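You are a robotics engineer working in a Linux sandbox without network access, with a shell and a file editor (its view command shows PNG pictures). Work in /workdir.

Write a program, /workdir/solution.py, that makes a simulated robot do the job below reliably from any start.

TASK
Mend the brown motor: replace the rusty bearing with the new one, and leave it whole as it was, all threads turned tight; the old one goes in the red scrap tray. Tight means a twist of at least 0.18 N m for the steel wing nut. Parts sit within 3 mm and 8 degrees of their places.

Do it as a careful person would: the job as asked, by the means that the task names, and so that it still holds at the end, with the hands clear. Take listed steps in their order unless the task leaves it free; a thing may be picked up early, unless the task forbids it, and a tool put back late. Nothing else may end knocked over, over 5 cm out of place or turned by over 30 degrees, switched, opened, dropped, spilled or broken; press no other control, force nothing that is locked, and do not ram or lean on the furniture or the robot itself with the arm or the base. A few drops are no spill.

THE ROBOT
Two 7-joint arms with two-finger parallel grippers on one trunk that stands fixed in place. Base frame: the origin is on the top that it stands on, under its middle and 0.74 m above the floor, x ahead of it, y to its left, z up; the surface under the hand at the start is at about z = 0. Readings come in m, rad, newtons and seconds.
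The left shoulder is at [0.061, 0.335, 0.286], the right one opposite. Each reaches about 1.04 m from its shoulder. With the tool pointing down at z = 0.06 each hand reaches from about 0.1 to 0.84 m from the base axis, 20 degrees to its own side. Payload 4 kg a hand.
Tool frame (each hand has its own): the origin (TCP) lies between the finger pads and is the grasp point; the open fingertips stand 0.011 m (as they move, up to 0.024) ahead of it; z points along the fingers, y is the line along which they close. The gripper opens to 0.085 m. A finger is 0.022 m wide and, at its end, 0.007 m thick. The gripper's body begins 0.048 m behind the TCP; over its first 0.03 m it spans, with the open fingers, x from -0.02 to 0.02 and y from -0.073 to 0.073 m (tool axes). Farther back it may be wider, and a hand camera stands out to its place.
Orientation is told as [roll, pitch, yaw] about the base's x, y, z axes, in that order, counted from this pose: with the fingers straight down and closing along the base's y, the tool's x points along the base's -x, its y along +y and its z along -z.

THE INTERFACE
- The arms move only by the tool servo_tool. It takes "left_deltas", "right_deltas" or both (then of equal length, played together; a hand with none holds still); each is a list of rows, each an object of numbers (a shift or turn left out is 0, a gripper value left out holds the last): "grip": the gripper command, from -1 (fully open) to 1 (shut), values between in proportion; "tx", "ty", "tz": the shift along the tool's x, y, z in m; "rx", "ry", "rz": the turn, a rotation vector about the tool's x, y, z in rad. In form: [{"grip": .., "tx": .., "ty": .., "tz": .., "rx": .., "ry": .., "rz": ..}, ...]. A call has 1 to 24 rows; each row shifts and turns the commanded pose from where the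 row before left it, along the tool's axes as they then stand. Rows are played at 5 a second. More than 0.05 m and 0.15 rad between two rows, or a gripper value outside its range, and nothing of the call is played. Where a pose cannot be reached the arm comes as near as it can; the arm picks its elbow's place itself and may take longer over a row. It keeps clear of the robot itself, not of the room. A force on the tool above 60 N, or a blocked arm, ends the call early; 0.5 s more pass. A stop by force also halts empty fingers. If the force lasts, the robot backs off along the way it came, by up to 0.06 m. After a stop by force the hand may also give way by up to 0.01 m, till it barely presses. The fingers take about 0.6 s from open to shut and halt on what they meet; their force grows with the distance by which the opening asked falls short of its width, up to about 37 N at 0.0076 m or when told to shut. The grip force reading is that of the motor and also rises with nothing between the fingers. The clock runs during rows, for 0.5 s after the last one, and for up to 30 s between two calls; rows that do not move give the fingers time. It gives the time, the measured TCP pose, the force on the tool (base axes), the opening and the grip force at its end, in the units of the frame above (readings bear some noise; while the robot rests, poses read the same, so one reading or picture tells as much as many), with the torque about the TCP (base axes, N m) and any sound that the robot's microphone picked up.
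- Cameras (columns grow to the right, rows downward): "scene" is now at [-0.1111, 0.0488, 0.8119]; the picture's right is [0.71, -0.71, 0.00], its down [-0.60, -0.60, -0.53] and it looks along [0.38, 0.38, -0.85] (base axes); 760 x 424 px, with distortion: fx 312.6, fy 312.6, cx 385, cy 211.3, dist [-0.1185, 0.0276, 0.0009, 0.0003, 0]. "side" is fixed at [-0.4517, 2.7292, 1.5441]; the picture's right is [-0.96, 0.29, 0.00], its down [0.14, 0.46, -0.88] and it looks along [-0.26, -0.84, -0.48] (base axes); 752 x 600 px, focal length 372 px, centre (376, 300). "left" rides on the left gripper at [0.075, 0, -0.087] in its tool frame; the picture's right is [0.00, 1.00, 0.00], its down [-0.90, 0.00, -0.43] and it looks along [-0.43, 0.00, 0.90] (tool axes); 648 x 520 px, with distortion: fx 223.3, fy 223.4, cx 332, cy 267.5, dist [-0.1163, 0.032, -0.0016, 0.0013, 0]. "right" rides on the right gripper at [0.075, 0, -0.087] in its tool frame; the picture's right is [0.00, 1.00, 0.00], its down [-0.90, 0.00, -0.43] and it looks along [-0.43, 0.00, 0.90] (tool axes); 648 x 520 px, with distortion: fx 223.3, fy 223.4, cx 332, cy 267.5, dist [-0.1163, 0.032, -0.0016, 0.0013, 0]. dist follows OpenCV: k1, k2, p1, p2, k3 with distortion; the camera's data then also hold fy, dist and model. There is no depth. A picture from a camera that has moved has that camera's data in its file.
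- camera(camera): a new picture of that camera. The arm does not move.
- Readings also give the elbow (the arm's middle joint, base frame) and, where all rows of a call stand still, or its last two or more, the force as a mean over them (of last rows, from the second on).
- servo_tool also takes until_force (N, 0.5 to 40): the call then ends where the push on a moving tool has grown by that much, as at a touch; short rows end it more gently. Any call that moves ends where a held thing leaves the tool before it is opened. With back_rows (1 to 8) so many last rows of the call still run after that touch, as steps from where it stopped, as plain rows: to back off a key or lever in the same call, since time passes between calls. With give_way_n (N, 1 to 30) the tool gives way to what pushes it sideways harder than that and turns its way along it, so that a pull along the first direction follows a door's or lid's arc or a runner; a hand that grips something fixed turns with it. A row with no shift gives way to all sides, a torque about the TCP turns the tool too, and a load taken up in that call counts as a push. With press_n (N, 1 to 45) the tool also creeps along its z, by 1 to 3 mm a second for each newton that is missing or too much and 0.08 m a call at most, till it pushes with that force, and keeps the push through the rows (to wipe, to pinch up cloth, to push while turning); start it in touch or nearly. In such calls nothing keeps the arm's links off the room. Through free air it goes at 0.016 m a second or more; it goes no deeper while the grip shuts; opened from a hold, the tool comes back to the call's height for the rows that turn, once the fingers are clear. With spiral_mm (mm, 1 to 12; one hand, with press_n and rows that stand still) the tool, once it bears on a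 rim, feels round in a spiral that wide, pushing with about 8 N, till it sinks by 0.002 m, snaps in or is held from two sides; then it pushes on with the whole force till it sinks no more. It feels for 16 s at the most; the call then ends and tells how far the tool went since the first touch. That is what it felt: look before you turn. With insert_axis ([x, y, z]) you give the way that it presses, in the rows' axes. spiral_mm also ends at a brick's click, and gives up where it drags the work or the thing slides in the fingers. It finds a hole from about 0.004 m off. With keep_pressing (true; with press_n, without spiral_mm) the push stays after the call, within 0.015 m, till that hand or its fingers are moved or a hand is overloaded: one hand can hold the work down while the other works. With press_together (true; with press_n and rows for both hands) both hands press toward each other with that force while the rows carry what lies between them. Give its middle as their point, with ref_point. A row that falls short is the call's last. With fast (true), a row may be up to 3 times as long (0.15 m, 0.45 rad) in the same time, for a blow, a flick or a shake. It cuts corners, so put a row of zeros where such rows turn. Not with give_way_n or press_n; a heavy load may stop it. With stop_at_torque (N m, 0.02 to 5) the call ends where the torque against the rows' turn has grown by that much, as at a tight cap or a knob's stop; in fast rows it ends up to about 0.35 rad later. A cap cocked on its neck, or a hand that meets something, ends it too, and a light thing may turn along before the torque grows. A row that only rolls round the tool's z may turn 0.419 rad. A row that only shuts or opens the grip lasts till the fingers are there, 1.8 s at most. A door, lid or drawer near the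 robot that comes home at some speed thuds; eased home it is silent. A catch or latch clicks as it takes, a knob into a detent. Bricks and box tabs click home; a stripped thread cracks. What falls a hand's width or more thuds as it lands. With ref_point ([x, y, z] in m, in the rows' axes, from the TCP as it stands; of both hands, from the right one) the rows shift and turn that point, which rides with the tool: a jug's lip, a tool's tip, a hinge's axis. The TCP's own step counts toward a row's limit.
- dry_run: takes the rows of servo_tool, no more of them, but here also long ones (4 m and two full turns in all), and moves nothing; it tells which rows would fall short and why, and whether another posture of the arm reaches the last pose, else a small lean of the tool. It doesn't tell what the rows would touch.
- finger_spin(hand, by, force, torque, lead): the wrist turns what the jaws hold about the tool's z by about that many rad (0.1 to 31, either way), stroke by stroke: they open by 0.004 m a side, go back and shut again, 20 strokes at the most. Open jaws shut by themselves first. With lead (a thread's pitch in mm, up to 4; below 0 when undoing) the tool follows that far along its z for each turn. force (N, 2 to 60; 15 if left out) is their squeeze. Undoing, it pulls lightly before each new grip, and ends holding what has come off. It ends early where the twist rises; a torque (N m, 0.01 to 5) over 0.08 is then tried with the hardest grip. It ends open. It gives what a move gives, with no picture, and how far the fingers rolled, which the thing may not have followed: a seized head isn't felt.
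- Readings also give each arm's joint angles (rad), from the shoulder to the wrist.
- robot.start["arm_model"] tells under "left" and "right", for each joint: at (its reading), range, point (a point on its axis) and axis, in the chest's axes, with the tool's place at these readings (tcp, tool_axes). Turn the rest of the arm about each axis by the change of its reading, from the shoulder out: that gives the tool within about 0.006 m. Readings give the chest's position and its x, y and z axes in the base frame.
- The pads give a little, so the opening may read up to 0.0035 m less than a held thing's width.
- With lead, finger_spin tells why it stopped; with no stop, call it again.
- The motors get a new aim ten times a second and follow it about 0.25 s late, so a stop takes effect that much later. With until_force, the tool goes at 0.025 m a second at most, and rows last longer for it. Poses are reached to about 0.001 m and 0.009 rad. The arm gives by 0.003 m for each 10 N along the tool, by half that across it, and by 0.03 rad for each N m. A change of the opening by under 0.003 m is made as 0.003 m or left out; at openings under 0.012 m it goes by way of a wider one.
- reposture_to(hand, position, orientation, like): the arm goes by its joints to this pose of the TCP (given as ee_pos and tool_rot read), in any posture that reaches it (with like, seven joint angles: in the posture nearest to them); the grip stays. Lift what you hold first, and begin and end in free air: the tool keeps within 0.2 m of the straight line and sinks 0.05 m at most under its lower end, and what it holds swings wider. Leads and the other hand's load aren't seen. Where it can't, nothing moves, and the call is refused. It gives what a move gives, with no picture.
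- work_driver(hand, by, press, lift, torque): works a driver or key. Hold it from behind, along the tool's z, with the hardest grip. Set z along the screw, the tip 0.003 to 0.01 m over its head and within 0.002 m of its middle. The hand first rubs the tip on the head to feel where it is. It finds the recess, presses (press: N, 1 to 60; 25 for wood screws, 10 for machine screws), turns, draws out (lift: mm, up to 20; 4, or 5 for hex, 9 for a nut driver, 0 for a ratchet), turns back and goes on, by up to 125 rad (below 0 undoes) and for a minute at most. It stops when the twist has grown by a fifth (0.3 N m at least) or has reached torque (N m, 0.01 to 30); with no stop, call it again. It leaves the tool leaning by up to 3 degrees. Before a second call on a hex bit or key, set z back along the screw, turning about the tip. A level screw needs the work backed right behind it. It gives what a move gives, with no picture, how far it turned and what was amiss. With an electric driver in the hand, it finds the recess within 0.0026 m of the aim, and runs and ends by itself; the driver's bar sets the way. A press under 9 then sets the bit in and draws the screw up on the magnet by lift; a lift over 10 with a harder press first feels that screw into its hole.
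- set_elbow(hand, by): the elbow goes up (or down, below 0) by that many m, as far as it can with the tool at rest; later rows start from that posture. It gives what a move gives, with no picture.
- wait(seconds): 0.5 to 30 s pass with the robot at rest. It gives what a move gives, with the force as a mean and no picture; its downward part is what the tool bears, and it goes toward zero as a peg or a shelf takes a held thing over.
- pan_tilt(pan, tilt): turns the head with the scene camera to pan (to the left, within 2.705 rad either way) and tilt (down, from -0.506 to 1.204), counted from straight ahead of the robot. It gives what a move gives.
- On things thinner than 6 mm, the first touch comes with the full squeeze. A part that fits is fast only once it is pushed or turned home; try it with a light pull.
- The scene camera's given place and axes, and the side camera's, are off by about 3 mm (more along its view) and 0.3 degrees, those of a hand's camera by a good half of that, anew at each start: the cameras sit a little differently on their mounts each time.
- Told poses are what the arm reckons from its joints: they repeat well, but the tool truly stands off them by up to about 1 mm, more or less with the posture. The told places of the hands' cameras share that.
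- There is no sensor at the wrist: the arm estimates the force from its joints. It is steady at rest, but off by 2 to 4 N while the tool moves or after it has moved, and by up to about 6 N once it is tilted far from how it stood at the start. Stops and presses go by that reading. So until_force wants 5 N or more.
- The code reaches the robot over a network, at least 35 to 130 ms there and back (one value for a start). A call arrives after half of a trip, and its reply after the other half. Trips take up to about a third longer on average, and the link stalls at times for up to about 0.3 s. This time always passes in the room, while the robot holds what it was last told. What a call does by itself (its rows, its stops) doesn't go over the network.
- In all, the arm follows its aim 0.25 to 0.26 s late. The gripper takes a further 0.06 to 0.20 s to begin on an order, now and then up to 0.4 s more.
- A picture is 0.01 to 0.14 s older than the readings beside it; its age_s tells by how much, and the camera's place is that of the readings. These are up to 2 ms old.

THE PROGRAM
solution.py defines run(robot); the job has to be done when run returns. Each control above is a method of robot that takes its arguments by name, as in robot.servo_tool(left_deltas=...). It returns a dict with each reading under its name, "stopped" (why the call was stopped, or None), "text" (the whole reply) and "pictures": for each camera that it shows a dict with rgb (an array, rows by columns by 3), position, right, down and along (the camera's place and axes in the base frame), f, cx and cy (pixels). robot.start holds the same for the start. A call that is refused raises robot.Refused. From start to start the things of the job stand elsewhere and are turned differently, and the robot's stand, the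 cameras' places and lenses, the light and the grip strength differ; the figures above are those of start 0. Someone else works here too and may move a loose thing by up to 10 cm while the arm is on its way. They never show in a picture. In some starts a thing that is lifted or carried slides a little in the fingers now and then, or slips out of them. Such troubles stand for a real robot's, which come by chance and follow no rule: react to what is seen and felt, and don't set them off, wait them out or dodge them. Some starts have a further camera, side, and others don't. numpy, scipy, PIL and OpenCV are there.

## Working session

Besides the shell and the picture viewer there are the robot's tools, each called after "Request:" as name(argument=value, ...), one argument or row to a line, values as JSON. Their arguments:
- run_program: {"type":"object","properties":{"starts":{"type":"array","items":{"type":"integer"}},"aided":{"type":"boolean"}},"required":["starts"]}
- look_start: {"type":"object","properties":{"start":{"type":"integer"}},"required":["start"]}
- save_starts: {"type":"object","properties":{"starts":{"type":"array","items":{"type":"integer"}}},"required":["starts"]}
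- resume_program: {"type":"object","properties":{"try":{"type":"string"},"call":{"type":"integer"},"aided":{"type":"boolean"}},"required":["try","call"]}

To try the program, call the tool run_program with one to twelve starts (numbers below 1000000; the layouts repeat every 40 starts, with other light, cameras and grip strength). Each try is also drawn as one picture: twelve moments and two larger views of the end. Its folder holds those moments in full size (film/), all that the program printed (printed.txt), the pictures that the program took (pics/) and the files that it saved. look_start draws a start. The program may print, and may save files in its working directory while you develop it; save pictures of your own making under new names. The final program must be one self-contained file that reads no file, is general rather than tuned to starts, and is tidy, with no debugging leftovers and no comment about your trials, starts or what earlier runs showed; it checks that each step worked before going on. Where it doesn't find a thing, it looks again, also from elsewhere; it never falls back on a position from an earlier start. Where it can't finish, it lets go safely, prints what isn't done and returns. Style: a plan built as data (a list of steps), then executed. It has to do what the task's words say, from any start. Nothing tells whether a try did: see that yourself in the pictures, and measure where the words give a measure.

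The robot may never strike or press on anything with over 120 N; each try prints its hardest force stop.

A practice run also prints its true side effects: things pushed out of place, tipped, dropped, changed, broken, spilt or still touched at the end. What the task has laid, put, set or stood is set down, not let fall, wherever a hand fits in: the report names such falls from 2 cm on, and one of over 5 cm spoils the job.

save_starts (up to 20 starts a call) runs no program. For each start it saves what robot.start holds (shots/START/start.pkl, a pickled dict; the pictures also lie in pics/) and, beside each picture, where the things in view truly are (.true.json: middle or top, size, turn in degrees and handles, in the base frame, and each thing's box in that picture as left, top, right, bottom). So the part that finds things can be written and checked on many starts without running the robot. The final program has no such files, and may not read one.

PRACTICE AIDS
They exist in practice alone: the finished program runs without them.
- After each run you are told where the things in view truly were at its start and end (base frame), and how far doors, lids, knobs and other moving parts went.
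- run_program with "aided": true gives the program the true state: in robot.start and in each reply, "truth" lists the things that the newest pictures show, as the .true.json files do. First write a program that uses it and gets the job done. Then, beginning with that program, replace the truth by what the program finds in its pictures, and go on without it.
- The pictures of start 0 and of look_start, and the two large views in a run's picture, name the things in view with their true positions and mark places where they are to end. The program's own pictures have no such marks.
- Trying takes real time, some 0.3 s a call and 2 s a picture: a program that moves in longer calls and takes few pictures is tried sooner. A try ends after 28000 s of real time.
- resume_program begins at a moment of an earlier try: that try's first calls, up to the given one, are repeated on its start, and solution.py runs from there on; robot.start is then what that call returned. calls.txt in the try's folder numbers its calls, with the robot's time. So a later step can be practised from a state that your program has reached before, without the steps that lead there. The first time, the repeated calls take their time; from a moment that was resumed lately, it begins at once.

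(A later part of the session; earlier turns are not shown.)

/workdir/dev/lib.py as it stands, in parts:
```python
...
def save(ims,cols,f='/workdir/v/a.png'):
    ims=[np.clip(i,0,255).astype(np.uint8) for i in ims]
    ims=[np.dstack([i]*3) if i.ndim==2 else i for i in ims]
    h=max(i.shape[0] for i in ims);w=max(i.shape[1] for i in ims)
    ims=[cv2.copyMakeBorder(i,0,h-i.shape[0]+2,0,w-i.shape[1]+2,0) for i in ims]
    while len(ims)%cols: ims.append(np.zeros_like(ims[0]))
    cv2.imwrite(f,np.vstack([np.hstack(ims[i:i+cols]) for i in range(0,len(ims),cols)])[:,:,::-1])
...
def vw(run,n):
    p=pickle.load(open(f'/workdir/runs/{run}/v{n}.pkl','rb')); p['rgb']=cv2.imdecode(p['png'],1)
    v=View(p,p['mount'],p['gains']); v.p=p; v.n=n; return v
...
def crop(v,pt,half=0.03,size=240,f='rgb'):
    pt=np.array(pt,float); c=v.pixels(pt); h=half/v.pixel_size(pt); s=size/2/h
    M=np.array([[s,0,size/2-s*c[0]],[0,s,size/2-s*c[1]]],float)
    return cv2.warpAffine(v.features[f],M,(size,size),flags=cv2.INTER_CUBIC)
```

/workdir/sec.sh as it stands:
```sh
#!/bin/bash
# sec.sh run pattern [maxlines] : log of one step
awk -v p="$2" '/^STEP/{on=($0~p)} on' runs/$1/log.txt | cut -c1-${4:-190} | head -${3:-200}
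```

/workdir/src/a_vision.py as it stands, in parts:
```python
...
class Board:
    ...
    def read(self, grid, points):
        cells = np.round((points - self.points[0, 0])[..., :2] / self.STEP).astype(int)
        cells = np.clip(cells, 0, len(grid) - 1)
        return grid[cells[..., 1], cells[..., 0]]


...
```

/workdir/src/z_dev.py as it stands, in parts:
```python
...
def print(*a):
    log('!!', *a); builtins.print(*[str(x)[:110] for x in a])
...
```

Request:
run_program(
  starts=[28,11,14,23,15,2,7,10,18,21],
  aided=true,
)

```text
start 28: the program ran to its end; ended at 1682 s after 916 calls; force stops 1, the hardest at 60 N; side effects: none; picture: runs/025_start28/film.png
truly, at the start (base frame, m): new bearing middle [0.322, 0.632, 0.01], turned 155.0 degrees; motor top cover middle [0.484, 0.555, 0.072], turned -135.0 degrees; cream canopy middle [0.484, 0.555, 0.108], turned -135.0 degrees; steel wing nut middle [0.546, 0.494, 0.06], turned -135.0 degrees; steel wing nut middle [0.507, 0.639, 0.06], turned -135.0 degrees; steel wing nut middle [0.401, 0.533, 0.06], turned -135.0 degrees; red scrap tray top [0.226, 0.417, 0.013], turned -135.0 degrees; blue work t-shirt middle [0.258, 0.079, 0.044], its own corners (two of the hem, then the upper outer ends) [[0.186, 0.139, 0.003], [0.278, 0.084, 0.002], [0.113, 0.047, 0.012], [0.251, 0.169, 0.001]], the middle of its top edge [0.313, -0.021, 0.004], 12% lying open; ceiling fan motor middle [0.484, 0.555, 0.071], turned -135.0 degrees; ceiling fan job board middle [0.495, 0.544, 0.016], turned -135.0 degrees; bright starting coil middle [0.152, -0.11, 0.034], turned -45.0 degrees; dark running coil middle [0.103, -0.06, 0.034], turned -45.0 degrees; red scrap tray middle [0.226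, 0.417, 0.02], turned -135.0 degrees; dark running coil middle [0.117, -0.145, 0.034], turned -45.0 degrees; bright starting coil middle [0.067, -0.095, 0.034], turned -45.0 degrees; ceiling fan leaflet middle [0.721, 0.354, 0.133], turned -136.0 degrees
truly, at the end (base frame, m): new bearing middle [0.482, 0.555, 0.074], turned 153.0 degrees; motor top cover middle [0.482, 0.555, 0.072], turned -136.0 degrees; cream canopy middle [0.482, 0.555, 0.108], turned -143.0 degrees; steel wing nut middle [0.543, 0.492, 0.06], turned 110.0 degrees; steel wing nut middle [0.507, 0.638, 0.06], turned 115.0 degrees; steel wing nut middle [0.399, 0.534, 0.06], turned 112.0 degrees; rusty bearing middle [0.232, 0.42, 0.019], turned 79.0 degrees; red scrap tray top [0.226, 0.417, 0.013], turned -135.0 degrees; ceiling fan motor middle [0.483, 0.555, 0.071], turned -136.0 degrees; ceiling fan job board middle [0.495, 0.545, 0.016], turned -135.0 degrees; blue work t-shirt middle [0.258, 0.079, 0.044], its own corners (two of the hem, then the upper outer ends) [[0.186, 0.139, 0.003], [0.278, 0.084, 0.002], [0.113, 0.047, 0.012], [0.251, 0.169, 0.001]], the middle of its top edge [0.313, -0.021, 0.004], 12% lying open; bright starting coil middle [0.152, -0.11, 0.034], turned -45.0 degrees; red scrap tray middle [0.226, 0.417, 0.02], turned -135.0 degrees; ceiling fan leaflet middle [0.721, 0.354, 0.133], turned -136.0 degrees; dark running coil middle [0.103, -0.06, 0.034], turned -45.0 degrees; dark running coil middle [0.117, -0.145, 0.034], turned -45.0 degrees
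take the canopy off: CHAOS: the held thing left the tool
freeing the hand: the canopy slipped out
take the canopy off: CHAOS: the held thing left the tool
freeing the hand: the canopy slipped out
lay the rusty bearing in the red tray: CHAOS: the held thing left the tool
freeing the hand: the rusty bearing slipped out
lay the rusty bearing in the red tray: the rusty bearing is held fast
lay the rusty bearing in the red tray: the rusty bearing is held fast
lay the rusty bearing in the red tray: the arm does not get to its place
lay the rusty bearing in the red tray: the rusty bearing is held fast
lay the rusty bearing in the red tray: stopped in row 1 (left hand): the force on the tool passed its limit at
lay the rusty bearing in the red tray: CHAOS: the held thing left the tool
freeing the hand: the rusty bearing slipped out
put the cover back: the cover slipped out
The motor is mended.

start 11: the program ran to its end; ended at 1270 s after 631 calls; force stops 0; side effects: none; picture: runs/025_start11/film.png
truly, at the start (base frame, m): new bearing middle [0.366, 0.522, 0.015], turned -122.0 degrees; motor top cover middle [0.52, 0.59, 0.072], turned -135.0 degrees; cream canopy middle [0.52, 0.59, 0.108], turned -135.0 degrees; steel wing nut middle [0.581, 0.529, 0.06], turned -135.0 degrees; steel wing nut middle [0.542, 0.674, 0.06], turned -135.0 degrees; steel wing nut middle [0.436, 0.568, 0.06], turned -135.0 degrees; red scrap tray top [0.262, 0.452, 0.013], turned -135.0 degrees; blue work t-shirt middle [0.293, 0.114, 0.044], its own corners (two of the hem, then the upper outer ends) [[0.222, 0.174, 0.003], [0.313, 0.119, 0.002], [0.148, 0.083, 0.012], [0.287, 0.204, 0.001]], the middle of its top edge [0.348, 0.014, 0.004], 12% lying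 open; ceiling fan motor middle [0.52, 0.59, 0.071], turned -135.0 degrees; bright starting coil middle [0.187, -0.074, 0.034], turned -45.0 degrees; red scrap tray middle [0.262, 0.452, 0.02], turned -135.0 degrees; dark running coil middle [0.138, -0.025, 0.034], turned -45.0 degrees; ceiling fan job board middle [0.53, 0.58, 0.016], turned -135.0 degrees; dark running coil middle [0.152, -0.11, 0.034], turned -45.0 degrees; bright starting coil middle [0.103, -0.06, 0.034], turned -45.0 degrees; bright starting coil middle [0.117, -0.145, 0.034], turned -45.0 degrees
truly, at the end (base frame, m): motor top cover middle [0.519, 0.59, 0.072], turned -136.0 degrees; cream canopy middle [0.52, 0.59, 0.108], turned -135.0 degrees; steel wing nut middle [0.58, 0.528, 0.06], turned 149.0 degrees; steel wing nut middle [0.542, 0.673, 0.06], turned 136.0 degrees; steel wing nut middle [0.435, 0.568, 0.06], turned 148.0 degrees; rusty bearing middle [0.266, 0.456, 0.019], turned -114.0 degrees; red scrap tray top [0.262, 0.453, 0.013], turned -135.0 degrees; ceiling fan motor middle [0.519, 0.59, 0.071], turned -136.0 degrees; ceiling fan job board middle [0.53, 0.58, 0.016], turned -135.0 degrees; blue work t-shirt middle [0.293, 0.114, 0.044], its own corners (two of the hem, then the upper outer ends) [[0.222, 0.174, 0.003], [0.313, 0.119, 0.002], [0.148, 0.083, 0.012], [0.287, 0.204, 0.001]], the middle of its top edge [0.348, 0.014, 0.004], 12% lying open; red scrap tray middle [0.262, 0.453, 0.02], turned -135.0 degrees; bright starting coil middle [0.187, -0.074, 0.034], turned -45.0 degrees; dark running coil middle [0.138, -0.025, 0.034], turned -45.0 degrees; ceiling fan leaflet middle [0.775, 0.349, 0.133], turned -133.0 degrees; dark running coil middle [0.152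, -0.11, 0.034], turned -45.0 degrees; bright starting coil middle [0.103, -0.06, 0.034], turned -45.0 degrees
take the third wing nut off: CHAOS: the held thing left the tool
freeing the hand: the third wing nut slipped out
The motor is mended.

start 14: the program ran to its end; ended at 1448 s after 726 calls; force stops 0; side effects: none; picture: runs/025_start14/film.png
truly, at the start (base frame, m): new bearing middle [0.628, 0.492, 0.015], turned 83.0 degrees; motor top cover middle [0.52, 0.59, 0.072], turned -135.0 degrees; cream canopy middle [0.52, 0.59, 0.108], turned -135.0 degrees; steel wing nut middle [0.581, 0.529, 0.06], turned -135.0 degrees; steel wing nut middle [0.542, 0.674, 0.06], turned -135.0 degrees; steel wing nut middle [0.436, 0.568, 0.06], turned -135.0 degrees; red scrap tray top [0.31, 0.455, 0.013], turned 136.0 degrees; blue work t-shirt middle [0.293, 0.114, 0.044], its own corners (two of the hem, then the upper outer ends) [[0.222, 0.174, 0.003], [0.313, 0.119, 0.002], [0.148, 0.083, 0.012], [0.287, 0.204, 0.001]], the middle of its top edge [0.348, 0.014, 0.004], 12% lying open; bright starting coil middle [0.187, -0.074, 0.034], turned -45.0 degrees; red scrap tray middle [0.31, 0.455, 0.02], turned 136.0 degrees; ceiling fan motor middle [0.52, 0.59, 0.071], turned -135.0 degrees; dark running coil middle [0.138, -0.025, 0.034], turned -45.0 degrees; dark running coil middle [0.152, -0.11, 0.034], turned -45.0 degrees; ceiling fan job board middle [0.53, 0.58, 0.016], turned -135.0 degrees; bright starting coil middle [0.103, -0.06, 0.034], turned -45.0 degrees; bright starting coil middle [0.117, -0.145, 0.034], turned -45.0 degrees
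truly, at the end (base frame, m): new bearing middle [0.521, 0.59, 0.074], turned 83.0 degrees; motor top cover middle [0.521, 0.591, 0.072], turned -136.0 degrees; cream canopy middle [0.521, 0.59, 0.108], turned 174.0 degrees; steel wing nut middle [0.581, 0.528, 0.06], turned 121.0 degrees; steel wing nut middle [0.544, 0.673, 0.06], turned 127.0 degrees; steel wing nut middle [0.437, 0.569, 0.06], turned 124.0 degrees; rusty bearing middle [0.317, 0.456, 0.019], turned -112.0 degrees; red scrap tray top [0.311, 0.455, 0.013], turned 136.0 degrees; ceiling fan motor middle [0.52, 0.59, 0.071], turned -136.0 degrees; ceiling fan job board middle [0.531, 0.58, 0.016], turned -135.0 degrees; blue work t-shirt middle [0.293, 0.114, 0.044], its own corners (two of the hem, then the upper outer ends) [[0.222, 0.174, 0.003], [0.313, 0.119, 0.002], [0.148, 0.083, 0.012], [0.287, 0.204, 0.001]], the middle of its top edge [0.348, 0.014, 0.004], 12% lying open; red scrap tray middle [0.311, 0.455, 0.02], turned 136.0 degrees; bright starting coil middle [0.187, -0.074, 0.034], turned -45.0 degrees; ceiling fan leaflet middle [0.767, 0.394, 0.133], turned -135.0 degrees; dark running coil middle [0.138, -0.025, 0.034], turned -45.0 degrees; dark running coil middle [0.152, -0.11, 0.034], turned -45.0 degrees
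take the canopy off: CHAOS: the held thing left the tool
freeing the hand: the canopy slipped out
take the canopy off: the fingers missed the canopy
take the first wing nut off: CHAOS: the held thing left the tool
freeing the hand: the first wing nut slipped out
take the cover off: CHAOS: the held thing left the tool
freeing the hand: the cover slipped out
The motor is mended.

start 23: the program ran to its end; ended at 1375 s after 692 calls; force stops 0; side effects: none; picture: runs/025_start23/film.png
truly, at the start (base frame, m): new bearing middle [0.468, 0.734, 0.015], turned -118.0 degrees; motor top cover middle [0.52, 0.59, 0.072], turned -135.0 degrees; cream canopy middle [0.52, 0.59, 0.108], turned -135.0 degrees; steel wing nut middle [0.581, 0.529, 0.06], turned -135.0 degrees; steel wing nut middle [0.542, 0.674, 0.06], turned -135.0 degrees; steel wing nut middle [0.436, 0.568, 0.06], turned -135.0 degrees; red scrap tray top [0.262, 0.452, 0.013], turned -135.0 degrees; ceiling fan motor middle [0.52, 0.59, 0.071], turned -135.0 degrees; blue work t-shirt middle [0.293, 0.114, 0.044], its own corners (two of the hem, then the upper outer ends) [[0.222, 0.174, 0.003], [0.313, 0.119, 0.002], [0.148, 0.083, 0.012], [0.287, 0.204, 0.001]], the middle of its top edge [0.348, 0.014, 0.004], 12% lying open; red scrap tray middle [0.262, 0.452, 0.02], turned -135.0 degrees; ceiling fan job board middle [0.53, 0.58, 0.016], turned -135.0 degrees; bright starting coil middle [0.187, -0.074, 0.034], turned -45.0 degrees; dark running coil middle [0.138, -0.025, 0.034], turned -45.0 degrees; dark running coil middle [0.152, -0.11, 0.034], turned -45.0 degrees; ceiling fan leaflet middle [0.767, 0.393, 0.133], turned -134.0 degrees; bright starting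 coil middle [0.103, -0.06, 0.034], turned -45.0 degrees
truly, at the end (base frame, m): new bearing middle [0.519, 0.59, 0.074], turned -133.0 degrees; motor top cover middle [0.519, 0.59, 0.072], turned -135.0 degrees; cream canopy middle [0.518, 0.59, 0.108], turned -140.0 degrees; steel wing nut middle [0.58, 0.529, 0.06], turned 96.0 degrees; steel wing nut middle [0.541, 0.673, 0.06], turned 114.0 degrees; steel wing nut middle [0.435, 0.567, 0.06], turned 105.0 degrees; rusty bearing middle [0.266, 0.456, 0.019], turned -115.0 degrees; red scrap tray top [0.262, 0.453, 0.013], turned -135.0 degrees; ceiling fan motor middle [0.519, 0.59, 0.071], turned -135.0 degrees; ceiling fan job board middle [0.53, 0.58, 0.016], turned -135.0 degrees; blue work t-shirt middle [0.293, 0.114, 0.044], its own corners (two of the hem, then the upper outer ends) [[0.222, 0.174, 0.003], [0.313, 0.119, 0.002], [0.148, 0.083, 0.012], [0.287, 0.204, 0.001]], the middle of its top edge [0.348, 0.014, 0.004], 12% lying open; red scrap tray middle [0.262, 0.453, 0.02], turned -135.0 degrees; ceiling fan leaflet middle [0.767, 0.393, 0.133], turned -134.0 degrees; bright starting coil middle [0.187, -0.074, 0.034], turned -45.0 degrees; dark running coil middle [0.138, -0.025, 0.034], turned -45.0 degrees; dark running coil middle [0.152, -0.11, 0.034], turned -45.0 degrees
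fit the new bearing: stopped in row 4 (left hand): the held thing left the tool; the commanded pose is now the
freeing the hand: the new bearing slipped out
set the first wing nut on its stud: CHAOS: the held thing left the tool
freeing the hand: the first wing nut slipped out
set the third wing nut on its stud: CHAOS: the held thing left the tool
freeing the hand: the third wing nut slipped out
put the canopy back: CHAOS: the held thing left the tool
freeing the hand: the canopy slipped out
The motor is mended.

start 15: the program ran to its end; ended at 814 s after 472 calls; force stops 1, the hardest at 60 N; side effects: none; picture: runs/025_start15/film.png
truly, at the start (base frame, m): new bearing middle [0.554, 0.414, 0.015], turned 85.0 degrees; motor top cover middle [0.449, 0.52, 0.072], turned -135.0 degrees; cream canopy middle [0.449, 0.52, 0.108], turned -135.0 degrees; steel wing nut middle [0.51, 0.458, 0.06], turned -135.0 degrees; steel wing nut middle [0.472, 0.603, 0.06], turned -135.0 degrees; steel wing nut middle [0.366, 0.497, 0.06], turned -135.0 degrees; red scrap tray top [0.29, 0.366, 0.013], turned -133.0 degrees; blue work t-shirt middle [0.222, 0.043, 0.044], its own corners (two of the hem, then the upper outer ends) [[0.151, 0.104, 0.003], [0.243, 0.049, 0.002], [0.077, 0.012, 0.012], [0.216, 0.133, 0.001]], the middle of its top edge [0.277, -0.056, 0.004], 12% lying open; ceiling fan motor middle [0.449, 0.52, 0.071], turned -135.0 degrees; ceiling fan job board middle [0.46, 0.509, 0.016], turned -135.0 degrees; bright starting coil middle [0.117, -0.145, 0.034], turned -45.0 degrees; red scrap tray middle [0.29, 0.366, 0.02], turned -133.0 degrees; dark running coil middle [0.081, -0.18, 0.034], turned -45.0 degrees; ceiling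 fan leaflet middle [0.681, 0.281, 0.133], turned -140.0 degrees
truly, at the end (base frame, m): new bearing middle [0.554, 0.413, 0.015], turned 85.0 degrees; motor top cover middle [0.636, 0.639, 0.033], turned -177.0 degrees; cream canopy middle [0.429, 0.32, 0.021], turned 165.0 degrees; steel wing nut middle [0.599, 0.495, 0.018], turned 150.0 degrees; steel wing nut middle [0.485, 0.678, 0.018], turned 176.0 degrees; steel wing nut middle [0.355, 0.25, 0.018], turned 177.0 degrees; rusty bearing middle [0.3, 0.376, 0.019], turned -68.0 degrees; red scrap tray top [0.297, 0.351, 0.013], turned -136.0 degrees; red scrap tray middle [0.297, 0.351, 0.02], turned -136.0 degrees; blue work t-shirt middle [0.222, 0.043, 0.044], its own corners (two of the hem, then the upper outer ends) [[0.151, 0.104, 0.003], [0.243, 0.049, 0.002], [0.077, 0.012, 0.012], [0.216, 0.133, 0.001]], the middle of its top edge [0.277, -0.056, 0.004], 12% lying open; ceiling fan motor middle [0.448, 0.518, 0.071], turned -135.0 degrees; ceiling fan job board middle [0.46, 0.509, 0.016], turned -135.0 degrees; bright starting coil middle [0.117, -0.145, 0.034], turned -45.0 degrees; dark running coil middle [0.067, -0.095, 0.034], turned -45.0 degrees; ceiling fan leaflet middle [0.681, 0.281, 0.133], turned -140.0 degrees; dark running coil middle [0.081, -0.18, 0.034], turned -45.0 degrees
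take the canopy off: CHAOS: the held thing left the tool
freeing the hand: the canopy slipped out
take the cover off: CHAOS: the held thing left the tool
freeing the hand: the cover slipped out
lay the rusty bearing in the red tray: CHAOS: the held thing left the tool
freeing the hand: the rusty bearing slipped out
lay the rusty bearing in the red tray: the red tray is not to be found
lay the rusty bearing in the red tray: the rusty bearing is held fast
lay the rusty bearing in the red tray: the rusty bearing is held fast
lay the rusty bearing in the red tray: the rusty bearing is held fast
lay the rusty bearing in the red tray: the rusty bearing is held fast
lay the rusty bearing in the red tray: the fingers met something beside the rusty bearing
lay the rusty bearing in the red tray: the fingers met something beside the rusty bearing
Not done: lay the rusty bearing in the red tray; fit the new bearing; put the cover back; set the first wing n

start 2: the program ran to its end; ended at 1394 s after 702 calls; force stops 0; side effects: none; picture: runs/025_start2/film.png
truly, at the start (base frame, m): new bearing middle [0.323, 0.518, 0.019], turned 135.0 degrees; motor top cover middle [0.484, 0.555, 0.072], turned -135.0 degrees; cream canopy middle [0.484, 0.555, 0.108], turned -135.0 degrees; steel wing nut middle [0.546, 0.494, 0.06], turned -135.0 degrees; steel wing nut middle [0.507, 0.639, 0.06], turned -135.0 degrees; steel wing nut middle [0.401, 0.533, 0.06], turned -135.0 degrees; red scrap tray top [0.226, 0.417, 0.013], turned -135.0 degrees; blue work t-shirt middle [0.258, 0.078, 0.044], its own corners (two of the hem, then the upper outer ends) [[0.186, 0.139, 0.003], [0.278, 0.084, 0.002], [0.113, 0.047, 0.012], [0.252, 0.168, 0.001]],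 the middle of its top edge [0.313, -0.021, 0.004], 12% lying open; ceiling fan motor middle [0.484, 0.555, 0.071], turned -135.0 degrees; ceiling fan job board middle [0.495, 0.544, 0.016], turned -135.0 degrees; red scrap tray middle [0.226, 0.417, 0.02], turned -135.0 degrees; bright starting coil middle [0.152, -0.11, 0.034], turned -45.0 degrees; dark running coil middle [0.103, -0.06, 0.034], turned -45.0 degrees; dark running coil middle [0.117, -0.145, 0.034], turned -45.0 degrees
truly, at the end (base frame, m): motor top cover middle [0.483, 0.556, 0.072], turned -135.0 degrees; cream canopy middle [0.483, 0.556, 0.108], turned -170.0 degrees; steel wing nut middle [0.544, 0.494, 0.06], turned 125.0 degrees; steel wing nut middle [0.505, 0.639, 0.06], turned 128.0 degrees; steel wing nut middle [0.399, 0.533, 0.06], turned 119.0 degrees; rusty bearing middle [0.228, 0.42, 0.019], turned -117.0 degrees; red scrap tray top [0.226, 0.417, 0.013], turned -135.0 degrees; ceiling fan motor middle [0.483, 0.555, 0.071], turned -135.0 degrees; ceiling fan job board middle [0.495, 0.545, 0.016], turned -135.0 degrees; blue work t-shirt middle [0.258, 0.078, 0.044], its own corners (two of the hem, then the upper outer ends) [[0.186, 0.139, 0.003], [0.278, 0.084, 0.002], [0.113, 0.047, 0.012], [0.252, 0.168, 0.001]], the middle of its top edge [0.313, -0.021, 0.004], 12% lying open; red scrap tray middle [0.226, 0.417, 0.02], turned -135.0 degrees; ceiling fan leaflet middle [0.74, 0.324, 0.133], turned -146.0 degrees; bright starting coil middle [0.152, -0.11, 0.034], turned -45.0 degrees; dark running coil middle [0.103, -0.06, 0.034], turned -45.0 degrees; dark running coil middle [0.117, -0.145, 0.034], turned -45.0 degrees
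take the canopy off: CHAOS: the held thing left the tool
freeing the hand: the canopy slipped out
lay the rusty bearing in the red tray: CHAOS: the held thing left the tool
freeing the hand: the rusty bearing slipped out
set the third wing nut on its stud: the fingers missed the third wing nut
The motor is mended.

start 7: the program ran to its end; ended at 1657 s after 875 calls; force stops 0; side effects: none; picture: runs/025_start7/film.png
truly, at the start (base frame, m): new bearing middle [0.344, 0.435, 0.015], turned 0.0 degrees; motor top cover middle [0.484, 0.555, 0.072], turned -135.0 degrees; cream canopy middle [0.484, 0.555, 0.108], turned -135.0 degrees; steel wing nut middle [0.546, 0.494, 0.06], turned -135.0 degrees; steel wing nut middle [0.507, 0.639, 0.06], turned -135.0 degrees; steel wing nut middle [0.401, 0.533, 0.06], turned -135.0 degrees; red scrap tray top [0.226, 0.417, 0.013], turned -135.0 degrees; blue work t-shirt middle [0.258, 0.078, 0.044], its own corners (two of the hem, then the upper outer ends) [[0.186, 0.139, 0.003], [0.278, 0.084, 0.002], [0.113, 0.047, 0.012], [0.252, 0.168, 0.001]], the middle of its top edge [0.313, -0.021, 0.004], 12% lying open; ceiling fan motor middle [0.484, 0.555, 0.071], turned -135.0 degrees; ceiling fan job board middle [0.495, 0.544, 0.016], turned -135.0 degrees; red scrap tray middle [0.226, 0.417, 0.02], turned -135.0 degrees; bright starting coil middle [0.152, -0.11, 0.034], turned -45.0 degrees; dark running coil middle [0.103, -0.06, 0.034], turned -45.0 degrees; ceiling fan leaflet middle [0.763, 0.348, 0.133], turned -134.0 degrees; dark running coil middle [0.117, -0.145, 0.034], turned -45.0 degrees
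truly, at the end (base frame, m): motor top cover middle [0.48, 0.554, 0.072], turned -128.0 degrees; cream canopy middle [0.48, 0.554, 0.108], turned -76.0 degrees; steel wing nut middle [0.548, 0.501, 0.06], turned 147.0 degrees; steel wing nut middle [0.491, 0.64, 0.06], turned 151.0 degrees; steel wing nut middle [0.4, 0.521, 0.06], turned 82.0 degrees; rusty bearing middle [0.232, 0.418, 0.019], turned -120.0 degrees; red scrap tray top [0.226, 0.416, 0.013], turned -135.0 degrees; ceiling fan motor middle [0.48, 0.554, 0.071], turned -128.0 degrees; ceiling fan job board middle [0.494, 0.544, 0.016], turned -135.0 degrees; blue work t-shirt middle [0.258, 0.078, 0.044], its own corners (two of the hem, then the upper outer ends) [[0.186, 0.139, 0.003], [0.278, 0.084, 0.002], [0.113, 0.047, 0.012], [0.252, 0.168, 0.001]], the middle of its top edge [0.313, -0.021, 0.004], 12% lying open; red scrap tray middle [0.226, 0.416, 0.02], turned -135.0 degrees; ceiling fan leaflet middle [0.763, 0.348, 0.133], turned -134.0 degrees; bright starting coil middle [0.152, -0.11, 0.034], turned -45.0 degrees; dark running coil middle [0.103, -0.06, 0.034], turned -45.0 degrees; dark running coil middle [0.117, -0.145, 0.034], turned -45.0 degrees
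take the third wing nut off: CHAOS: the held thing left the tool
freeing the hand: the third wing nut slipped out
take the third wing nut off: the fingers lost the third wing nut
lay the rusty bearing in the red tray: CHAOS: the held thing left the tool
freeing the hand: the rusty bearing slipped out
lay the rusty bearing in the red tray: stopped in row 4 (left hand): the held thing left the tool; the command
freeing the hand: the rusty bearing slipped out
set the second wing nut on its stud: stopped in row 5 (left hand): the held thing left the tool; the commanded
freeing the hand: the second wing nut slipped out
set the second wing nut on its stud: stopped in row 3 (left hand): the held thing left the tool; the commanded
freeing the hand: the second wing nut slipped out
set the second wing nut on its stud: stopped in row 1 (left hand): the held thing left the tool; the commanded
put the canopy back: CHAOS: the held thing left the tool
freeing the hand: the canopy slipped out
The motor is mended.

start 10: the program ran to its end; ended at 727 s after 394 calls; force stops 0; side effects: wc worn was dropped, not set down; picture: runs/025_start10/film.png
truly, at the start (base frame, m): new bearing middle [0.265, 0.575, 0.01], turned -75.0 degrees; motor top cover middle [0.484, 0.555, 0.072], turned -135.0 degrees; cream canopy middle [0.484, 0.555, 0.108], turned -135.0 degrees; steel wing nut middle [0.546, 0.494, 0.06], turned -135.0 degrees; steel wing nut middle [0.507, 0.639, 0.06], turned -135.0 degrees; steel wing nut middle [0.401, 0.533, 0.06], turned -135.0 degrees; red scrap tray top [0.226, 0.417, 0.013], turned -135.0 degrees; blue work t-shirt middle [0.258, 0.078, 0.044], its own corners (two of the hem, then the upper outer ends) [[0.186,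 0.139, 0.003], [0.278, 0.084, 0.002], [0.113, 0.047, 0.012], [0.252, 0.168, 0.001]], the middle of its top edge [0.313, -0.021, 0.004], 12% lying open; ceiling fan motor middle [0.484, 0.555, 0.071], turned -135.0 degrees; ceiling fan job board middle [0.495, 0.544, 0.016], turned -135.0 degrees; bright starting coil middle [0.152, -0.11, 0.034], turned -45.0 degrees; red scrap tray middle [0.226, 0.417, 0.02], turned -135.0 degrees; dark running coil middle [0.103, -0.06, 0.034], turned -45.0 degrees; dark running coil middle [0.117, -0.145, 0.034], turned -45.0 degrees; ceiling fan leaflet middle [0.685, 0.3, 0.133], turned -131.0 degrees
truly, at the end (base frame, m): new bearing middle [0.265, 0.576, 0.01], turned -74.0 degrees; motor top cover middle [0.395, 0.341, 0.033], turned -134.0 degrees; cream canopy middle [0.587, 0.711, 0.021], turned -136.0 degrees; steel wing nut middle [0.634, 0.563, 0.018], turned 164.0 degrees; steel wing nut middle [0.635, 0.63, 0.018], turned 164.0 degrees; steel wing nut middle [0.358, 0.471, 0.018], turned 159.0 degrees; rusty bearing middle [0.424, 0.52, 0.054], turned -117.0 degrees; red scrap tray top [0.227, 0.417, 0.013], turned -135.0 degrees; ceiling fan motor middle [0.485, 0.553, 0.071], turned -135.0 degrees; blue work t-shirt middle [0.258, 0.078, 0.044], its own corners (two of the hem, then the upper outer ends) [[0.186, 0.139, 0.003], [0.278, 0.084, 0.002], [0.113, 0.047, 0.012], [0.252, 0.168, 0.001]], the middle of its top edge [0.313, -0.021, 0.004], 12% lying open; ceiling fan job board middle [0.495, 0.544, 0.016], turned -135.0 degrees; red scrap tray middle [0.227, 0.417, 0.02], turned -135.0 degrees; bright starting coil middle [0.152, -0.11, 0.034], turned -45.0 degrees; ceiling fan leaflet middle [0.685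, 0.3, 0.133], turned -131.0 degrees; dark running coil middle [0.103, -0.06, 0.034], turned -45.0 degrees; dark running coil middle [0.117, -0.145, 0.034], turned -45.0 degrees
take the second wing nut off: CHAOS: the held thing left the tool
freeing the hand: the second wing nut slipped out
lay the rusty bearing in the red tray: CHAOS: the held thing left the tool
freeing the hand: the rusty bearing slipped out
lay the rusty bearing in the red tray: the fingers met something beside the rusty bearing
lay the rusty bearing in the red tray: the fingers met something beside the rusty bearing
lay the rusty bearing in the red tray: the fingers met something beside the rusty bearing
lay the rusty bearing in the red tray: the arm does not get to its place
lay the rusty bearing in the red tray: the arm does not get to its place
lay the rusty bearing in the red tray: the fingers met something beside the rusty bearing
lay the rusty bearing in the red tray: the fingers met something beside the rusty bearing
Not done: lay the rusty bearing in the red tray; fit the new bearing; put the cover back; set the first wing n

start 18: the program ran to its end; ended at 1417 s after 704 calls; force stops 0; side effects: none; picture: runs/025_start18/film.png
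truly, at the start (base frame, m): new bearing middle [0.299, 0.559, 0.015], turned 43.0 degrees; motor top cover middle [0.484, 0.555, 0.072], turned -135.0 degrees; cream canopy middle [0.484, 0.555, 0.108], turned -135.0 degrees; steel wing nut middle [0.546, 0.494, 0.06], turned -135.0 degrees; steel wing nut middle [0.507, 0.639, 0.06], turned -135.0 degrees; steel wing nut middle [0.401, 0.533, 0.06], turned -135.0 degrees; red scrap tray top [0.226, 0.417, 0.013], turned -135.0 degrees; ceiling fan motor middle [0.484, 0.555, 0.071], turned -135.0 degrees; blue work t-shirt middle [0.258, 0.078, 0.044], its own corners (two of the hem, then the upper outer ends) [[0.186, 0.139, 0.003], [0.278, 0.084, 0.002], [0.113, 0.047, 0.012], [0.252, 0.168, 0.001]], the middle of its top edge [0.313, -0.021, 0.004], 12% lying open; red scrap tray middle [0.226, 0.417, 0.02], turned -135.0 degrees; ceiling fan job board middle [0.495, 0.544, 0.016], turned -135.0 degrees
truly, at the end (base frame, m): motor top cover middle [0.485, 0.555, 0.072], turned -135.0 degrees; cream canopy middle [0.484, 0.555, 0.108], turned -136.0 degrees; steel wing nut middle [0.545, 0.493, 0.06], turned 122.0 degrees; steel wing nut middle [0.507, 0.638, 0.06], turned 123.0 degrees; steel wing nut middle [0.4, 0.532, 0.06], turned -51.0 degrees; rusty bearing middle [0.231, 0.419, 0.019], turned -116.0 degrees; red scrap tray top [0.226, 0.417, 0.013], turned -135.0 degrees; ceiling fan motor middle [0.484, 0.554, 0.071], turned -135.0 degrees; ceiling fan job board middle [0.495, 0.544, 0.016], turned -135.0 degrees; red scrap tray middle [0.226, 0.417, 0.02], turned -135.0 degrees; blue work t-shirt middle [0.258, 0.078, 0.044], its own corners (two of the hem, then the upper outer ends)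 [[0.186, 0.139, 0.003], [0.278, 0.084, 0.002], [0.113, 0.047, 0.012], [0.252, 0.168, 0.001]], the middle of its top edge [0.313, -0.021, 0.004], 12% lying open; ceiling fan leaflet middle [0.733, 0.31, 0.133], turned -133.0 degrees
take the third wing nut off: CHAOS: the held thing left the tool
freeing the hand: the third wing nut slipped out
take the cover off: stopped in row 8 (left hand): the held thing left the tool; the commanded pose is now the 
freeing the hand: the cover slipped out
lay the rusty bearing in the red tray: CHAOS: the held thing left the tool
freeing the hand: the rusty bearing slipped out
lay the rusty bearing in the red tray: the fingers missed the rusty bearing
put the cover back: stopped in row 4 (left hand): the held thing left the tool; the commanded pose is now the 
freeing the hand: the cover slipped out
The motor is mended.

start 21: the program ran to its end; ended at 1325 s after 654 calls; force stops 0; side effects: none; picture: runs/025_start21/film.png
truly, at the start (base frame, m): new bearing middle [0.347, 0.467, 0.015], turned 122.0 degrees; motor top cover middle [0.484, 0.555, 0.072], turned -135.0 degrees; cream canopy middle [0.484, 0.555, 0.108], turned -135.0 degrees; steel wing nut middle [0.546, 0.494, 0.06], turned -135.0 degrees; steel wing nut middle [0.507, 0.639, 0.06], turned -135.0 degrees; steel wing nut middle [0.401, 0.533, 0.06], turned -135.0 degrees; red scrap tray top [0.226, 0.417, 0.013], turned -135.0 degrees; blue work t-shirt middle [0.258, 0.078, 0.044], its own corners (two of the hem, then the upper outer ends) [[0.186, 0.139, 0.003], [0.278, 0.084, 0.002], [0.113, 0.047, 0.012], [0.252, 0.168, 0.001]], the middle of its top edge [0.313, -0.021, 0.004], 12% lying open; ceiling fan motor middle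 [0.484, 0.555, 0.071], turned -135.0 degrees; red scrap tray middle [0.226, 0.417, 0.02], turned -135.0 degrees; ceiling fan job board middle [0.495, 0.544, 0.016], turned -135.0 degrees; bright starting coil middle [0.152, -0.11, 0.034], turned -45.0 degrees; dark running coil middle [0.103, -0.06, 0.034], turned -45.0 degrees
truly, at the end (base frame, m): new bearing middle [0.483, 0.553, 0.074], turned 121.0 degrees; motor top cover middle [0.483, 0.553, 0.072], turned -135.0 degrees; cream canopy middle [0.483, 0.554, 0.108], turned -137.0 degrees; steel wing nut middle [0.544, 0.492, 0.06], turned 125.0 degrees; steel wing nut middle [0.505, 0.637, 0.06], turned -49.0 degrees; steel wing nut middle [0.399, 0.531, 0.06], turned 125.0 degrees; rusty bearing middle [0.228, 0.418, 0.019], turned -118.0 degrees; red scrap tray top [0.226, 0.417, 0.013], turned -135.0 degrees; ceiling fan motor middle [0.483, 0.553, 0.071], turned -135.0 degrees; ceiling fan job board middle [0.495, 0.544, 0.016], turned -135.0 degrees; blue work t-shirt middle [0.258, 0.078, 0.044], its own corners (two of the hem, then the upper outer ends) [[0.186, 0.139, 0.003], [0.278, 0.084, 0.002], [0.113, 0.047, 0.012], [0.252, 0.168, 0.001]], the middle of its top edge [0.313, -0.021, 0.004], 12% lying open; red scrap tray middle [0.226, 0.417, 0.02], turned -135.0 degrees; ceiling fan leaflet middle [0.682, 0.32, 0.133], turned -137.0 degrees; bright starting coil middle [0.152, -0.11, 0.034], turned -45.0 degrees; dark running coil middle [0.103, -0.06, 0.034], turned -45.0 degrees
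fit the new bearing: CHAOS: the held thing left the tool
freeing the hand: the new bearing slipped out
fit the new bearing: CHAOS: the held thing left the tool
freeing the hand: the new bearing slipped out
The motor is mended.
```

```bash
cd /workdir && ./sec.sh 025_start10 'lay the rusty' 120 200
```

```text
STEP lay the rusty bearing in the red tray at call 248 cpu 29
  #249 532s 7r  [306.2 425.3 270.6] r-2,-7,-3.052 F-1,0,0 M-0.43 o69.8 J-0.7,-0.0,-0.3,0.3  
  #251 PIC v30
 =find_tray v30 [383.1 431.8 358.7] 0.3000 -> [226.6 415.3 13.0]
 >locate rusty bearing
  #252 536s 8r  [409.6 548.1 175.3] r-2,-7,-3.052 F-1,0,1 M-0.16 o69.8 J-0.8,0.4,-0.3,0.3  
  #254 PIC v31
 =best_match (v31) . 0.0110 [486.7 554.6 263.7] 0.1200 0.0010 {0.0484, 0.126, 0.0648, 0.068, 0.009} -> P([485.7 552.6 64.8] t0.0@0 s0.40 h0)
  #255 539s 5r  [466.3 550.5 174.8] r-2,-7,-3.052 F-1,1,1 M-0.22 o69.8 J-0.7,0.5,-0.3,0.3  
  #257 PIC v32
 =best_match (v31 v32) . 0.0110 [485.7 552.6 64.8] 0.0250 0.0010 . -> P([485.7 552.6 61.0] t0.0@0 s0.35 h0)
 =best_match (v31 v32) . 0.0110 [485.7 552.6 61.0] 0.0040 0.0004 [58.0 61.0 64.0] ([0.0 0.0 1000.0]) -> P([485.3 553.0 61.0] t0.0@0 s0.35 h0)
 =best_match (v31 v32) . 0.0110 [485.3 553.0 61.0] 0.0040 0.0004 . ([0.0 0.0 1000.0]) -> P([485.3 553.0 61.0] t0.0@0 s0.35 h0)
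 =grip_yaw rusty bearing P([485.3 553.0 68.0] t0.0@0 s0.35 h0) -> -3.0490
 >close_on rusty bearing P([485.3 553.0 68.0] t0.0@0 s0.35 h0) -3.0490
  #258 542s 1r  [466.2 550.5 174.8] r-2,-7,-3.052 F-1,1,1 M-0.23 o50.0 J-0.7,0.5,-0.3,0.3  
  #259 543s 5r  [484.5 553.0 116.3] r-2,-9,-3.052 F-1,-0,-0 M-0.14 o50.0 J-0.6,0.6,-0.2,0.2  
 >settle [485.3 553.0 117.0] .
  #260 544s 2r  [484.6 553.1 116.7] r-2,-7,-3.052 F-1,-0,-0 M-0.14 o50.0 J-0.6,0.6,-0.2,0.2  
  #261 546s 8r until_=8 [485.0 553.3 91.3] r-2,-9,-3.052 F-1,0,2 M-0.30 o50.0 J-0.6,0.7,-0.2,0.2  
 >settle [485.3 553.0 92.0] .
  #262 548s 2r  [484.7 553.2 91.4] r0,5,-3.052 F-1,1,1 M-0.16 o50.0 J-0.6,0.7,-0.2,0.2  
  #263 549s 1r  [484.8 553.2 91.5] r0,4,-3.052 F-1,0,2 M-0.17 o33.1 J-0.6,0.7,-0.2,0.2  
  #264 550s 2r  [484.7 553.4 97.6] r0,5,-3.052 F-1,0,-0 M-0.34 o33.1 J-0.6,0.7,-0.2,0.2  
 =comes_free 0.0060 -> True
  #265 552s 6r  [484.3 553.2 165.4] r-2,5,-3.051 F-1,0,-1 M-0.11 o33.1 J-0.7,0.6,-0.3,0.2  
CHAOS rusty bearing row 4 [418.1 517.5 140.3]
  #267 555s 24r  [418.1 517.5 140.3] r2,2,-2.690 F-1,0,1 M-0.16 o0.0 J-0.6,0.4,-0.2,-0.1 CHAOS: the held thing left the tool  T:rusbea[424.0 520.0 54.0]t0y-117 rel[5.9 2.5 -86.3]
!! lay the rusty bearing in the red tray: CHAOS: the held thing left the tool
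 >recover 
  #269 558s 0r second=1.5 [418.1 517.6 140.3] r2,2,-2.690 F-1,0,1 M-0.17 o0.0 J-0.6,0.4,-0.2,-0.1  
!! freeing the hand: the rusty bearing slipped out
 >recover 
  #271 560s 1r  [418.1 517.6 140.3] r2,2,-2.690 F-1,0,1 M-0.17 o11.9 J-0.6,0.4,-0.2,-0.1  
  #272 562s 4r  [417.8 518.1 190.5] r2,2,-2.690 F-1,1,-1 M-0.24 o11.9 J-0.6,0.4,-0.2,-0.0  
  #273 565s 14r  [151.3 409.0 200.1] r38,-57,-3.051 F-0,-0,-0 M-0.25 o11.9 J-0.9,-0.3,-0.1,0.7  
  #275 PIC v33
 =find_tray v33 [231.8 419.8 284.1] 0.3000 -> [226.3 416.3 13.0]
 >locate rusty bearing
  #276 569s 10r  [344.0 511.3 175.3] r-5,0,-3.049 F-0,1,1 M-0.15 o11.9 J-0.8,0.3,-0.2,0.4  
  #278 PIC v34
 =best_match (v34) . 0.0110 [419.7 517.9 264.1] 0.1200 0.0010 {0.0484, 0.126, 0.0648, 0.068, 0.009} -> P([423.7 518.9 48.4] t0.0@0 s0.34 h0)
  #279 572s 5r  [408.9 518.0 174.8] r-4,0,-3.049 F-1,1,-0 M-0.15 o11.9 J-0.7,0.4,-0.3,0.3  
  #281 PIC v35
 =best_match (v34 v35) . 0.0110 [423.7 518.9 48.4] 0.0250 0.0010 . -> P([423.7 518.9 45.0] t0.0@0 s0.33 h0)
 =best_match (v34 v35) . 0.0110 [423.7 518.9 45.0] 0.0040 0.0004 [42.0 45.0 48.0] ([0.0 0.0 1000.0]) -> P([424.1 518.9 45.0] t0.0@0 s0.33 h0)
 =best_match (v34 v35) . 0.0110 [424.1 518.9 45.0] 0.0040 0.0004 . ([0.0 0.0 1000.0]) -> P([424.1 518.9 46.0] t0.0@0 s0.33 h0)
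 =grip_yaw rusty bearing P([424.1 518.9 46.0] t0.0@0 s0.33 h0) -> -3.2990
 >close_on rusty bearing P([424.1 518.9 46.0] t0.0@0 s0.33 h0) -3.2990
  #282 575s 1r  [408.9 518.0 174.8] r-5,0,-3.049 F-1,1,-0 M-0.16 o50.0 J-0.7,0.4,-0.3,0.3  
  #283 577s 6r  [424.1 519.3 95.2] r-4,-2,2.979 F1,1,1 M-0.35 o50.0 J-0.7,0.6,-0.3,0.4  
 >settle [424.1 518.9 95.0] .
  #284 579s 8r until_=8 [424.1 519.5 75.9] r-5,-2,2.979 F-0,-0,1 M-0.21 o50.0 J-0.7,0.6,-0.3,0.4 TOUCH 
  #285 580s 3r until_=8 [424.6 521.0 75.6] r-12,2,2.981 F0,-0,3 M-0.19 o50.0 J-0.7,0.6,-0.2,0.4 TOUCH 
!! lay the rusty bearing in the red tray: the fingers met something beside the rusty bearing
 >recover 
  #287 582s 1r  [423.8 520.4 75.8] r-12,2,2.981 F0,0,1 M-0.14 o61.9 J-0.7,0.6,-0.3,0.4  
  #288 584s 4r  [424.4 520.4 126.0] r-14,4,2.981 F1,0,0 M-0.21 o61.9 J-0.7,0.5,-0.3,0.4  
  #289 585s 3r  [423.9 519.5 175.2] r-12,3,2.981 F-1,0,0 M-0.15 o61.9 J-0.7,0.4,-0.3,0.5  
  #290 588s 13r  [151.1 410.5 199.5] r37,-58,-3.053 F0,-1,0 M-0.23 o61.9 J-0.9,-0.3,-0.1,0.7  
  #292 PIC v36
 =find_tray v36 [231.9 420.8 283.6] 0.3000 -> [226.9 416.8 13.0]
 >locate rusty bearing
  #293 592s 10r  [349.4 511.5 174.4] r-3,-2,-3.051 F-0,0,1 M-0.14 o61.9 J-0.7,0.3,-0.2,0.4  
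  #295 PIC v37
 =best_match (v37) . 0.0110 [425.4 518.1 263.3] 0.1200 0.0010 {0.0484, 0.126, 0.0648, 0.068, 0.009} -> P([423.4 519.1 48.4] t0.0@0 s0.34 h0)
  #296 595s 5r  [408.5 517.4 174.7] r-3,-2,-3.051 F-1,1,0 M-0.20 o61.9 J-0.7,0.4,-0.3,0.3  
  #298 PIC v38
 =best_match (v37 v38) . 0.0110 [423.4 519.1 48.4] 0.0250 0.0010 . -> P([424.4 519.1 45.0] t0.0@0 s0.33 h0)
 =best_match (v37 v38) . 0.0110 [424.4 519.1 45.0] 0.0040 0.0004 [42.0 45.0 48.0] ([0.0 0.0 1000.0]) -> P([424.4 518.7 48.0] t0.0@0 s0.33 h0)
 =best_match (v37 v38) . 0.0110 [424.4 518.7 48.0] 0.0040 0.0004 . ([0.0 0.0 1000.0]) -> P([424.4 518.7 47.0] t0.0@0 s0.33 h0)
 =grip_yaw rusty bearing P([424.4 518.7 47.0] t0.0@0 s0.33 h0) -> -3.2990
 >close_on rusty bearing P([424.4 518.7 47.0] t0.0@0 s0.33 h0) -3.2990
  #299 598s 1r  [408.5 517.5 174.8] r-3,-2,-3.051 F-1,0,0 M-0.21 o50.0 J-0.7,0.4,-0.3,0.3  
  #300 600s 6r  [424.5 518.5 95.6] r-2,-4,2.981 F-1,-0,0 M-0.24 o50.0 J-0.7,0.6,-0.3,0.4  
 >settle [424.4 518.7 96.0] .
  #301 602s 8r until_=8 [424.9 518.9 75.8] r-9,0,2.979 F-1,0,0 M-0.28 o50.0 J-0.6,0.6,-0.2,0.4 TOUCH 
  #302 603s 3r until_=8 [424.8 520.5 75.8] r-16,4,2.983 F0,0,1 M-0.18 o50.0 J-0.6,0.6,-0.2,0.4 TOUCH 
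!! lay the rusty bearing in the red tray: the fingers met something beside the rusty bearing
 >recover 
  #304 605s 1r  [424.8 520.4 75.7] r-14,4,2.983 F0,0,0 M-0.18 o61.9 J-0.6,0.6,-0.2,0.4  
  #305 607s 4r  [424.5 519.8 125.9] r-16,4,2.983 F-1,0,-0 M-0.24 o61.9 J-0.7,0.5,-0.3,0.4  
  #306 608s 3r  [424.9 519.4 174.8] r-16,4,2.983 F-0,1,-1 M-0.37 o61.9 J-0.7,0.4,-0.3,0.5  
  #307 611s 13r  [153.0 410.1 199.3] r35,-49,-3.053 F-1,-0,1 M-0.20 o61.9 J-0.9,-0.3,-0.1,0.7  
  #309 PIC v39
 =find_tray v39 [233.1 420.2 284.1] 0.3000 -> [227.1 416.2 13.0]
 >locate rusty bearing
  #310 615s 10r  [350.4 512.0 174.4] r0,0,-3.051 F-0,-0,0 M-0.34 o61.9 J-0.7,0.3,-0.2,0.4  
  #312 PIC v40
 =best_match (v40) . 0.0110 [425.8 518.7 263.5] 0.1200 0.0010 {0.0484, 0.126, 0.0648, 0.068, 0.009} -> P([423.8 518.7 48.4] t0.0@0 s0.34 h0)
  #313 618s 5r  [409.6 517.7 174.2] r0,0,-3.051 F-0,-0,-1 M-0.12 o61.9 J-0.7,0.4,-0.2,0.3  
  #315 PIC v41
 =best_match (v40 v41) . 0.0110 [423.8 518.7 48.4] 0.0250 0.0010 . -> P([423.8 518.7 45.0] t0.0@0 s0.33 h0)
 =best_match (v40 v41) . 0.0110 [423.8 518.7 45.0] 0.0040 0.0004 [42.0 45.0 48.0] ([0.0 0.0 1000.0]) -> P([424.2 518.7 48.0] t0.0@0 s0.33 h0)
 =best_match (v40 v41) . 0.0110 [424.2 518.7 48.0] 0.0040 0.0004 . ([0.0 0.0 1000.0]) -> P([424.2 518.7 47.0] t0.0@0 s0.33 h0)
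 =grip_yaw rusty bearing P([424.2 518.7 47.0] t0.0@0 s0.33 h0) -> -3.2990
 >close_on rusty bearing P([424.2 518.7 47.0] t0.0@0 s0.33 h0) -3.2990
  #316 621s 1r  [409.6 517.7 174.2] r0,0,-3.052 F-1,-0,-1 M-0.13 o50.0 J-0.7,0.4,-0.2,0.3  
  #317 622s 6r  [424.1 519.0 95.0] r0,-2,2.985 F0,1,1 M-0.08 o50.0 J-0.7,0.5,-0.2,0.4  
 >settle [424.2 518.7 96.0] .
  #318 624s 2r  [424.1 518.7 96.4] r0,0,2.986 F-0,1,0 M-0.03 o50.0 J-0.7,0.5,-0.2,0.4  
  #319 626s 8r until_=8 [424.1 519.8 75.7] r-5,2,2.988 F-0,1,1 M-0.16 o50.0 J-0.6,0.6,-0.2,0.4 TOUCH 
  #320 627s 3r until_=8 [424.4 520.2 75.5] r-14,4,2.990 F-1,-0,0 M-0.29 o50.0 J-0.6,0.6,-0.2,0.4 TOUCH 
!! lay the rusty bearing in the red tray: the fingers met something beside the rusty bearing
 >recover 
  #322 629s 1r  [424.4 520.2 75.5] r-12,3,2.990 F-1,-0,-0 M-0.29 o61.9 J-0.6,0.6,-0.2,0.4  
  #323 630s 4r  [423.7 519.7 125.6] r-14,5,2.989 F-0,1,-1 M-0.19 o61.9 J-0.7,0.5,-0.3,0.5  
  #324 632s 3r  [424.6 519.7 174.7] r-14,5,2.989 F-1,0,-0 M-0.24 o61.9 J-0.7,0.4,-0.3,0.5  
  #325 635s 13r  [152.6 407.7 199.2] r37,-49,-3.046 F-1,0,0 M-0.18 o61.9 J-0.8,-0.3,-0.1,0.7  
  #327 PIC v42
 =find_tray v42 [232.6 418.6 284.2] 0.3000 -> [227.1 417.1 13.0]
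 >locate rusty bearing
  #328 639s 10r  [349.3 512.1 174.9] r-2,3,-3.044 F-0,0,0 M-0.16 o61.9 J-0.7,0.3,-0.2,0.4  
  #330 PIC v43
 =best_match (v43) . 0.0110 [424.5 519.3 264.3] 0.1200 0.0010 {0.0484, 0.126, 0.0648, 0.068, 0.009} -> P([423.5 518.3 48.4] t0.0@0 s0.34 h0)
  #331 642s 5r  [408.8 518.2 175.6] r-2,3,-3.042 F-2,1,1 M-0.09 o61.9 J-0.7,0.4,-0.2,0.3  
  #333 PIC v44
 =best_match (v43 v44) . 0.0110 [423.5 518.3 48.4] 0.0250 0.0010 . -> P([424.5 518.3 49.0] t0.0@0 s0.33 h0)
 =best_match (v43 v44) . 0.0110 [424.5 518.3 49.0] 0.0040 0.0004 [46.0 49.0 52.0] ([0.0 0.0 1000.0]) -> P([424.1 518.3 46.0] t0.0@0 s0.33 h0)
 =best_match (v43 v44) . 0.0110 [424.1 518.3 46.0] 0.0040 0.0004 . ([0.0 0.0 1000.0]) -> P([424.1 518.3 47.0] t0.0@0 s0.33 h0)
```

```bash
cd /workdir && cat dev/lib.py; python - <<'E'
exec(open('dev/lib.py').read())
v=vw('025_start10',35)
print(v.place)
E
```

```text
import sys,pickle,json,glob,os,time
exec(open('/workdir/src/a_vision.py').read())
np.set_printoptions(precision=2,suppress=True,linewidth=200)
def save(ims,cols,f='/workdir/v/a.png'):
    ims=[np.clip(i,0,255).astype(np.uint8) for i in ims]
    ims=[np.dstack([i]*3) if i.ndim==2 else i for i in ims]
    h=max(i.shape[0] for i in ims);w=max(i.shape[1] for i in ims)
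    ims=[cv2.copyMakeBorder(i,0,h-i.shape[0]+2,0,w-i.shape[1]+2,0) for i in ims]
    while len(ims)%cols: ims.append(np.zeros_like(ims[0]))
    cv2.imwrite(f,np.vstack([np.hstack(ims[i:i+cols]) for i in range(0,len(ims),cols)])[:,:,::-1])
def startpic(n):
    s=pickle.load(open(f'/workdir/shots/{n}/start.pkl','rb'))
    d=json.load(open(f'/workdir/shots/{n}/pics/000_left.true.json'))
    return dict(s['pictures']['left'],truth=d if isinstance(d,list) else d.get('things',d))
def pk(f): return pickle.load(open('/workdir/runs/'+f+'.pkl','rb'))
def truth(p,name): return [t for t in p['truth'] if name in t['name'] and 'centre' in t]
def ortho(v,c,half,res,f='rgb'): return v.sample(f,plane_grid(np.array(c,float),UP,int(half/res),res))[::-1]
def vw(run,n):
    p=pickle.load(open(f'/workdir/runs/{run}/v{n}.pkl','rb')); p['rgb']=cv2.imdecode(p['png'],1)
    v=View(p,p['mount'],p['gains']); v.p=p; v.n=n; return v
def nviews(run): return len(glob.glob(f'/workdir/runs/{run}/v*.pkl'))
def crop(v,pt,half=0.03,size=240,f='rgb'):
    pt=np.array(pt,float); c=v.pixels(pt); h=half/v.pixel_size(pt); s=size/2/h
    M=np.array([[s,0,size/2-s*c[0]],[0,s,size/2-s*c[1]]],float)
    return cv2.warpAffine(v.features[f],M,(size,size),flags=cv2.INTER_CUBIC)
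[0.48 0.52 0.26]
```

```bash
cd /workdir && python - <<'E'
exec(open('dev/lib.py').read())
v=vw('025_start10',35)
save([crop(v,[.46,.54,.05],.11,700)],1)
E
```

```text
(no output)
```

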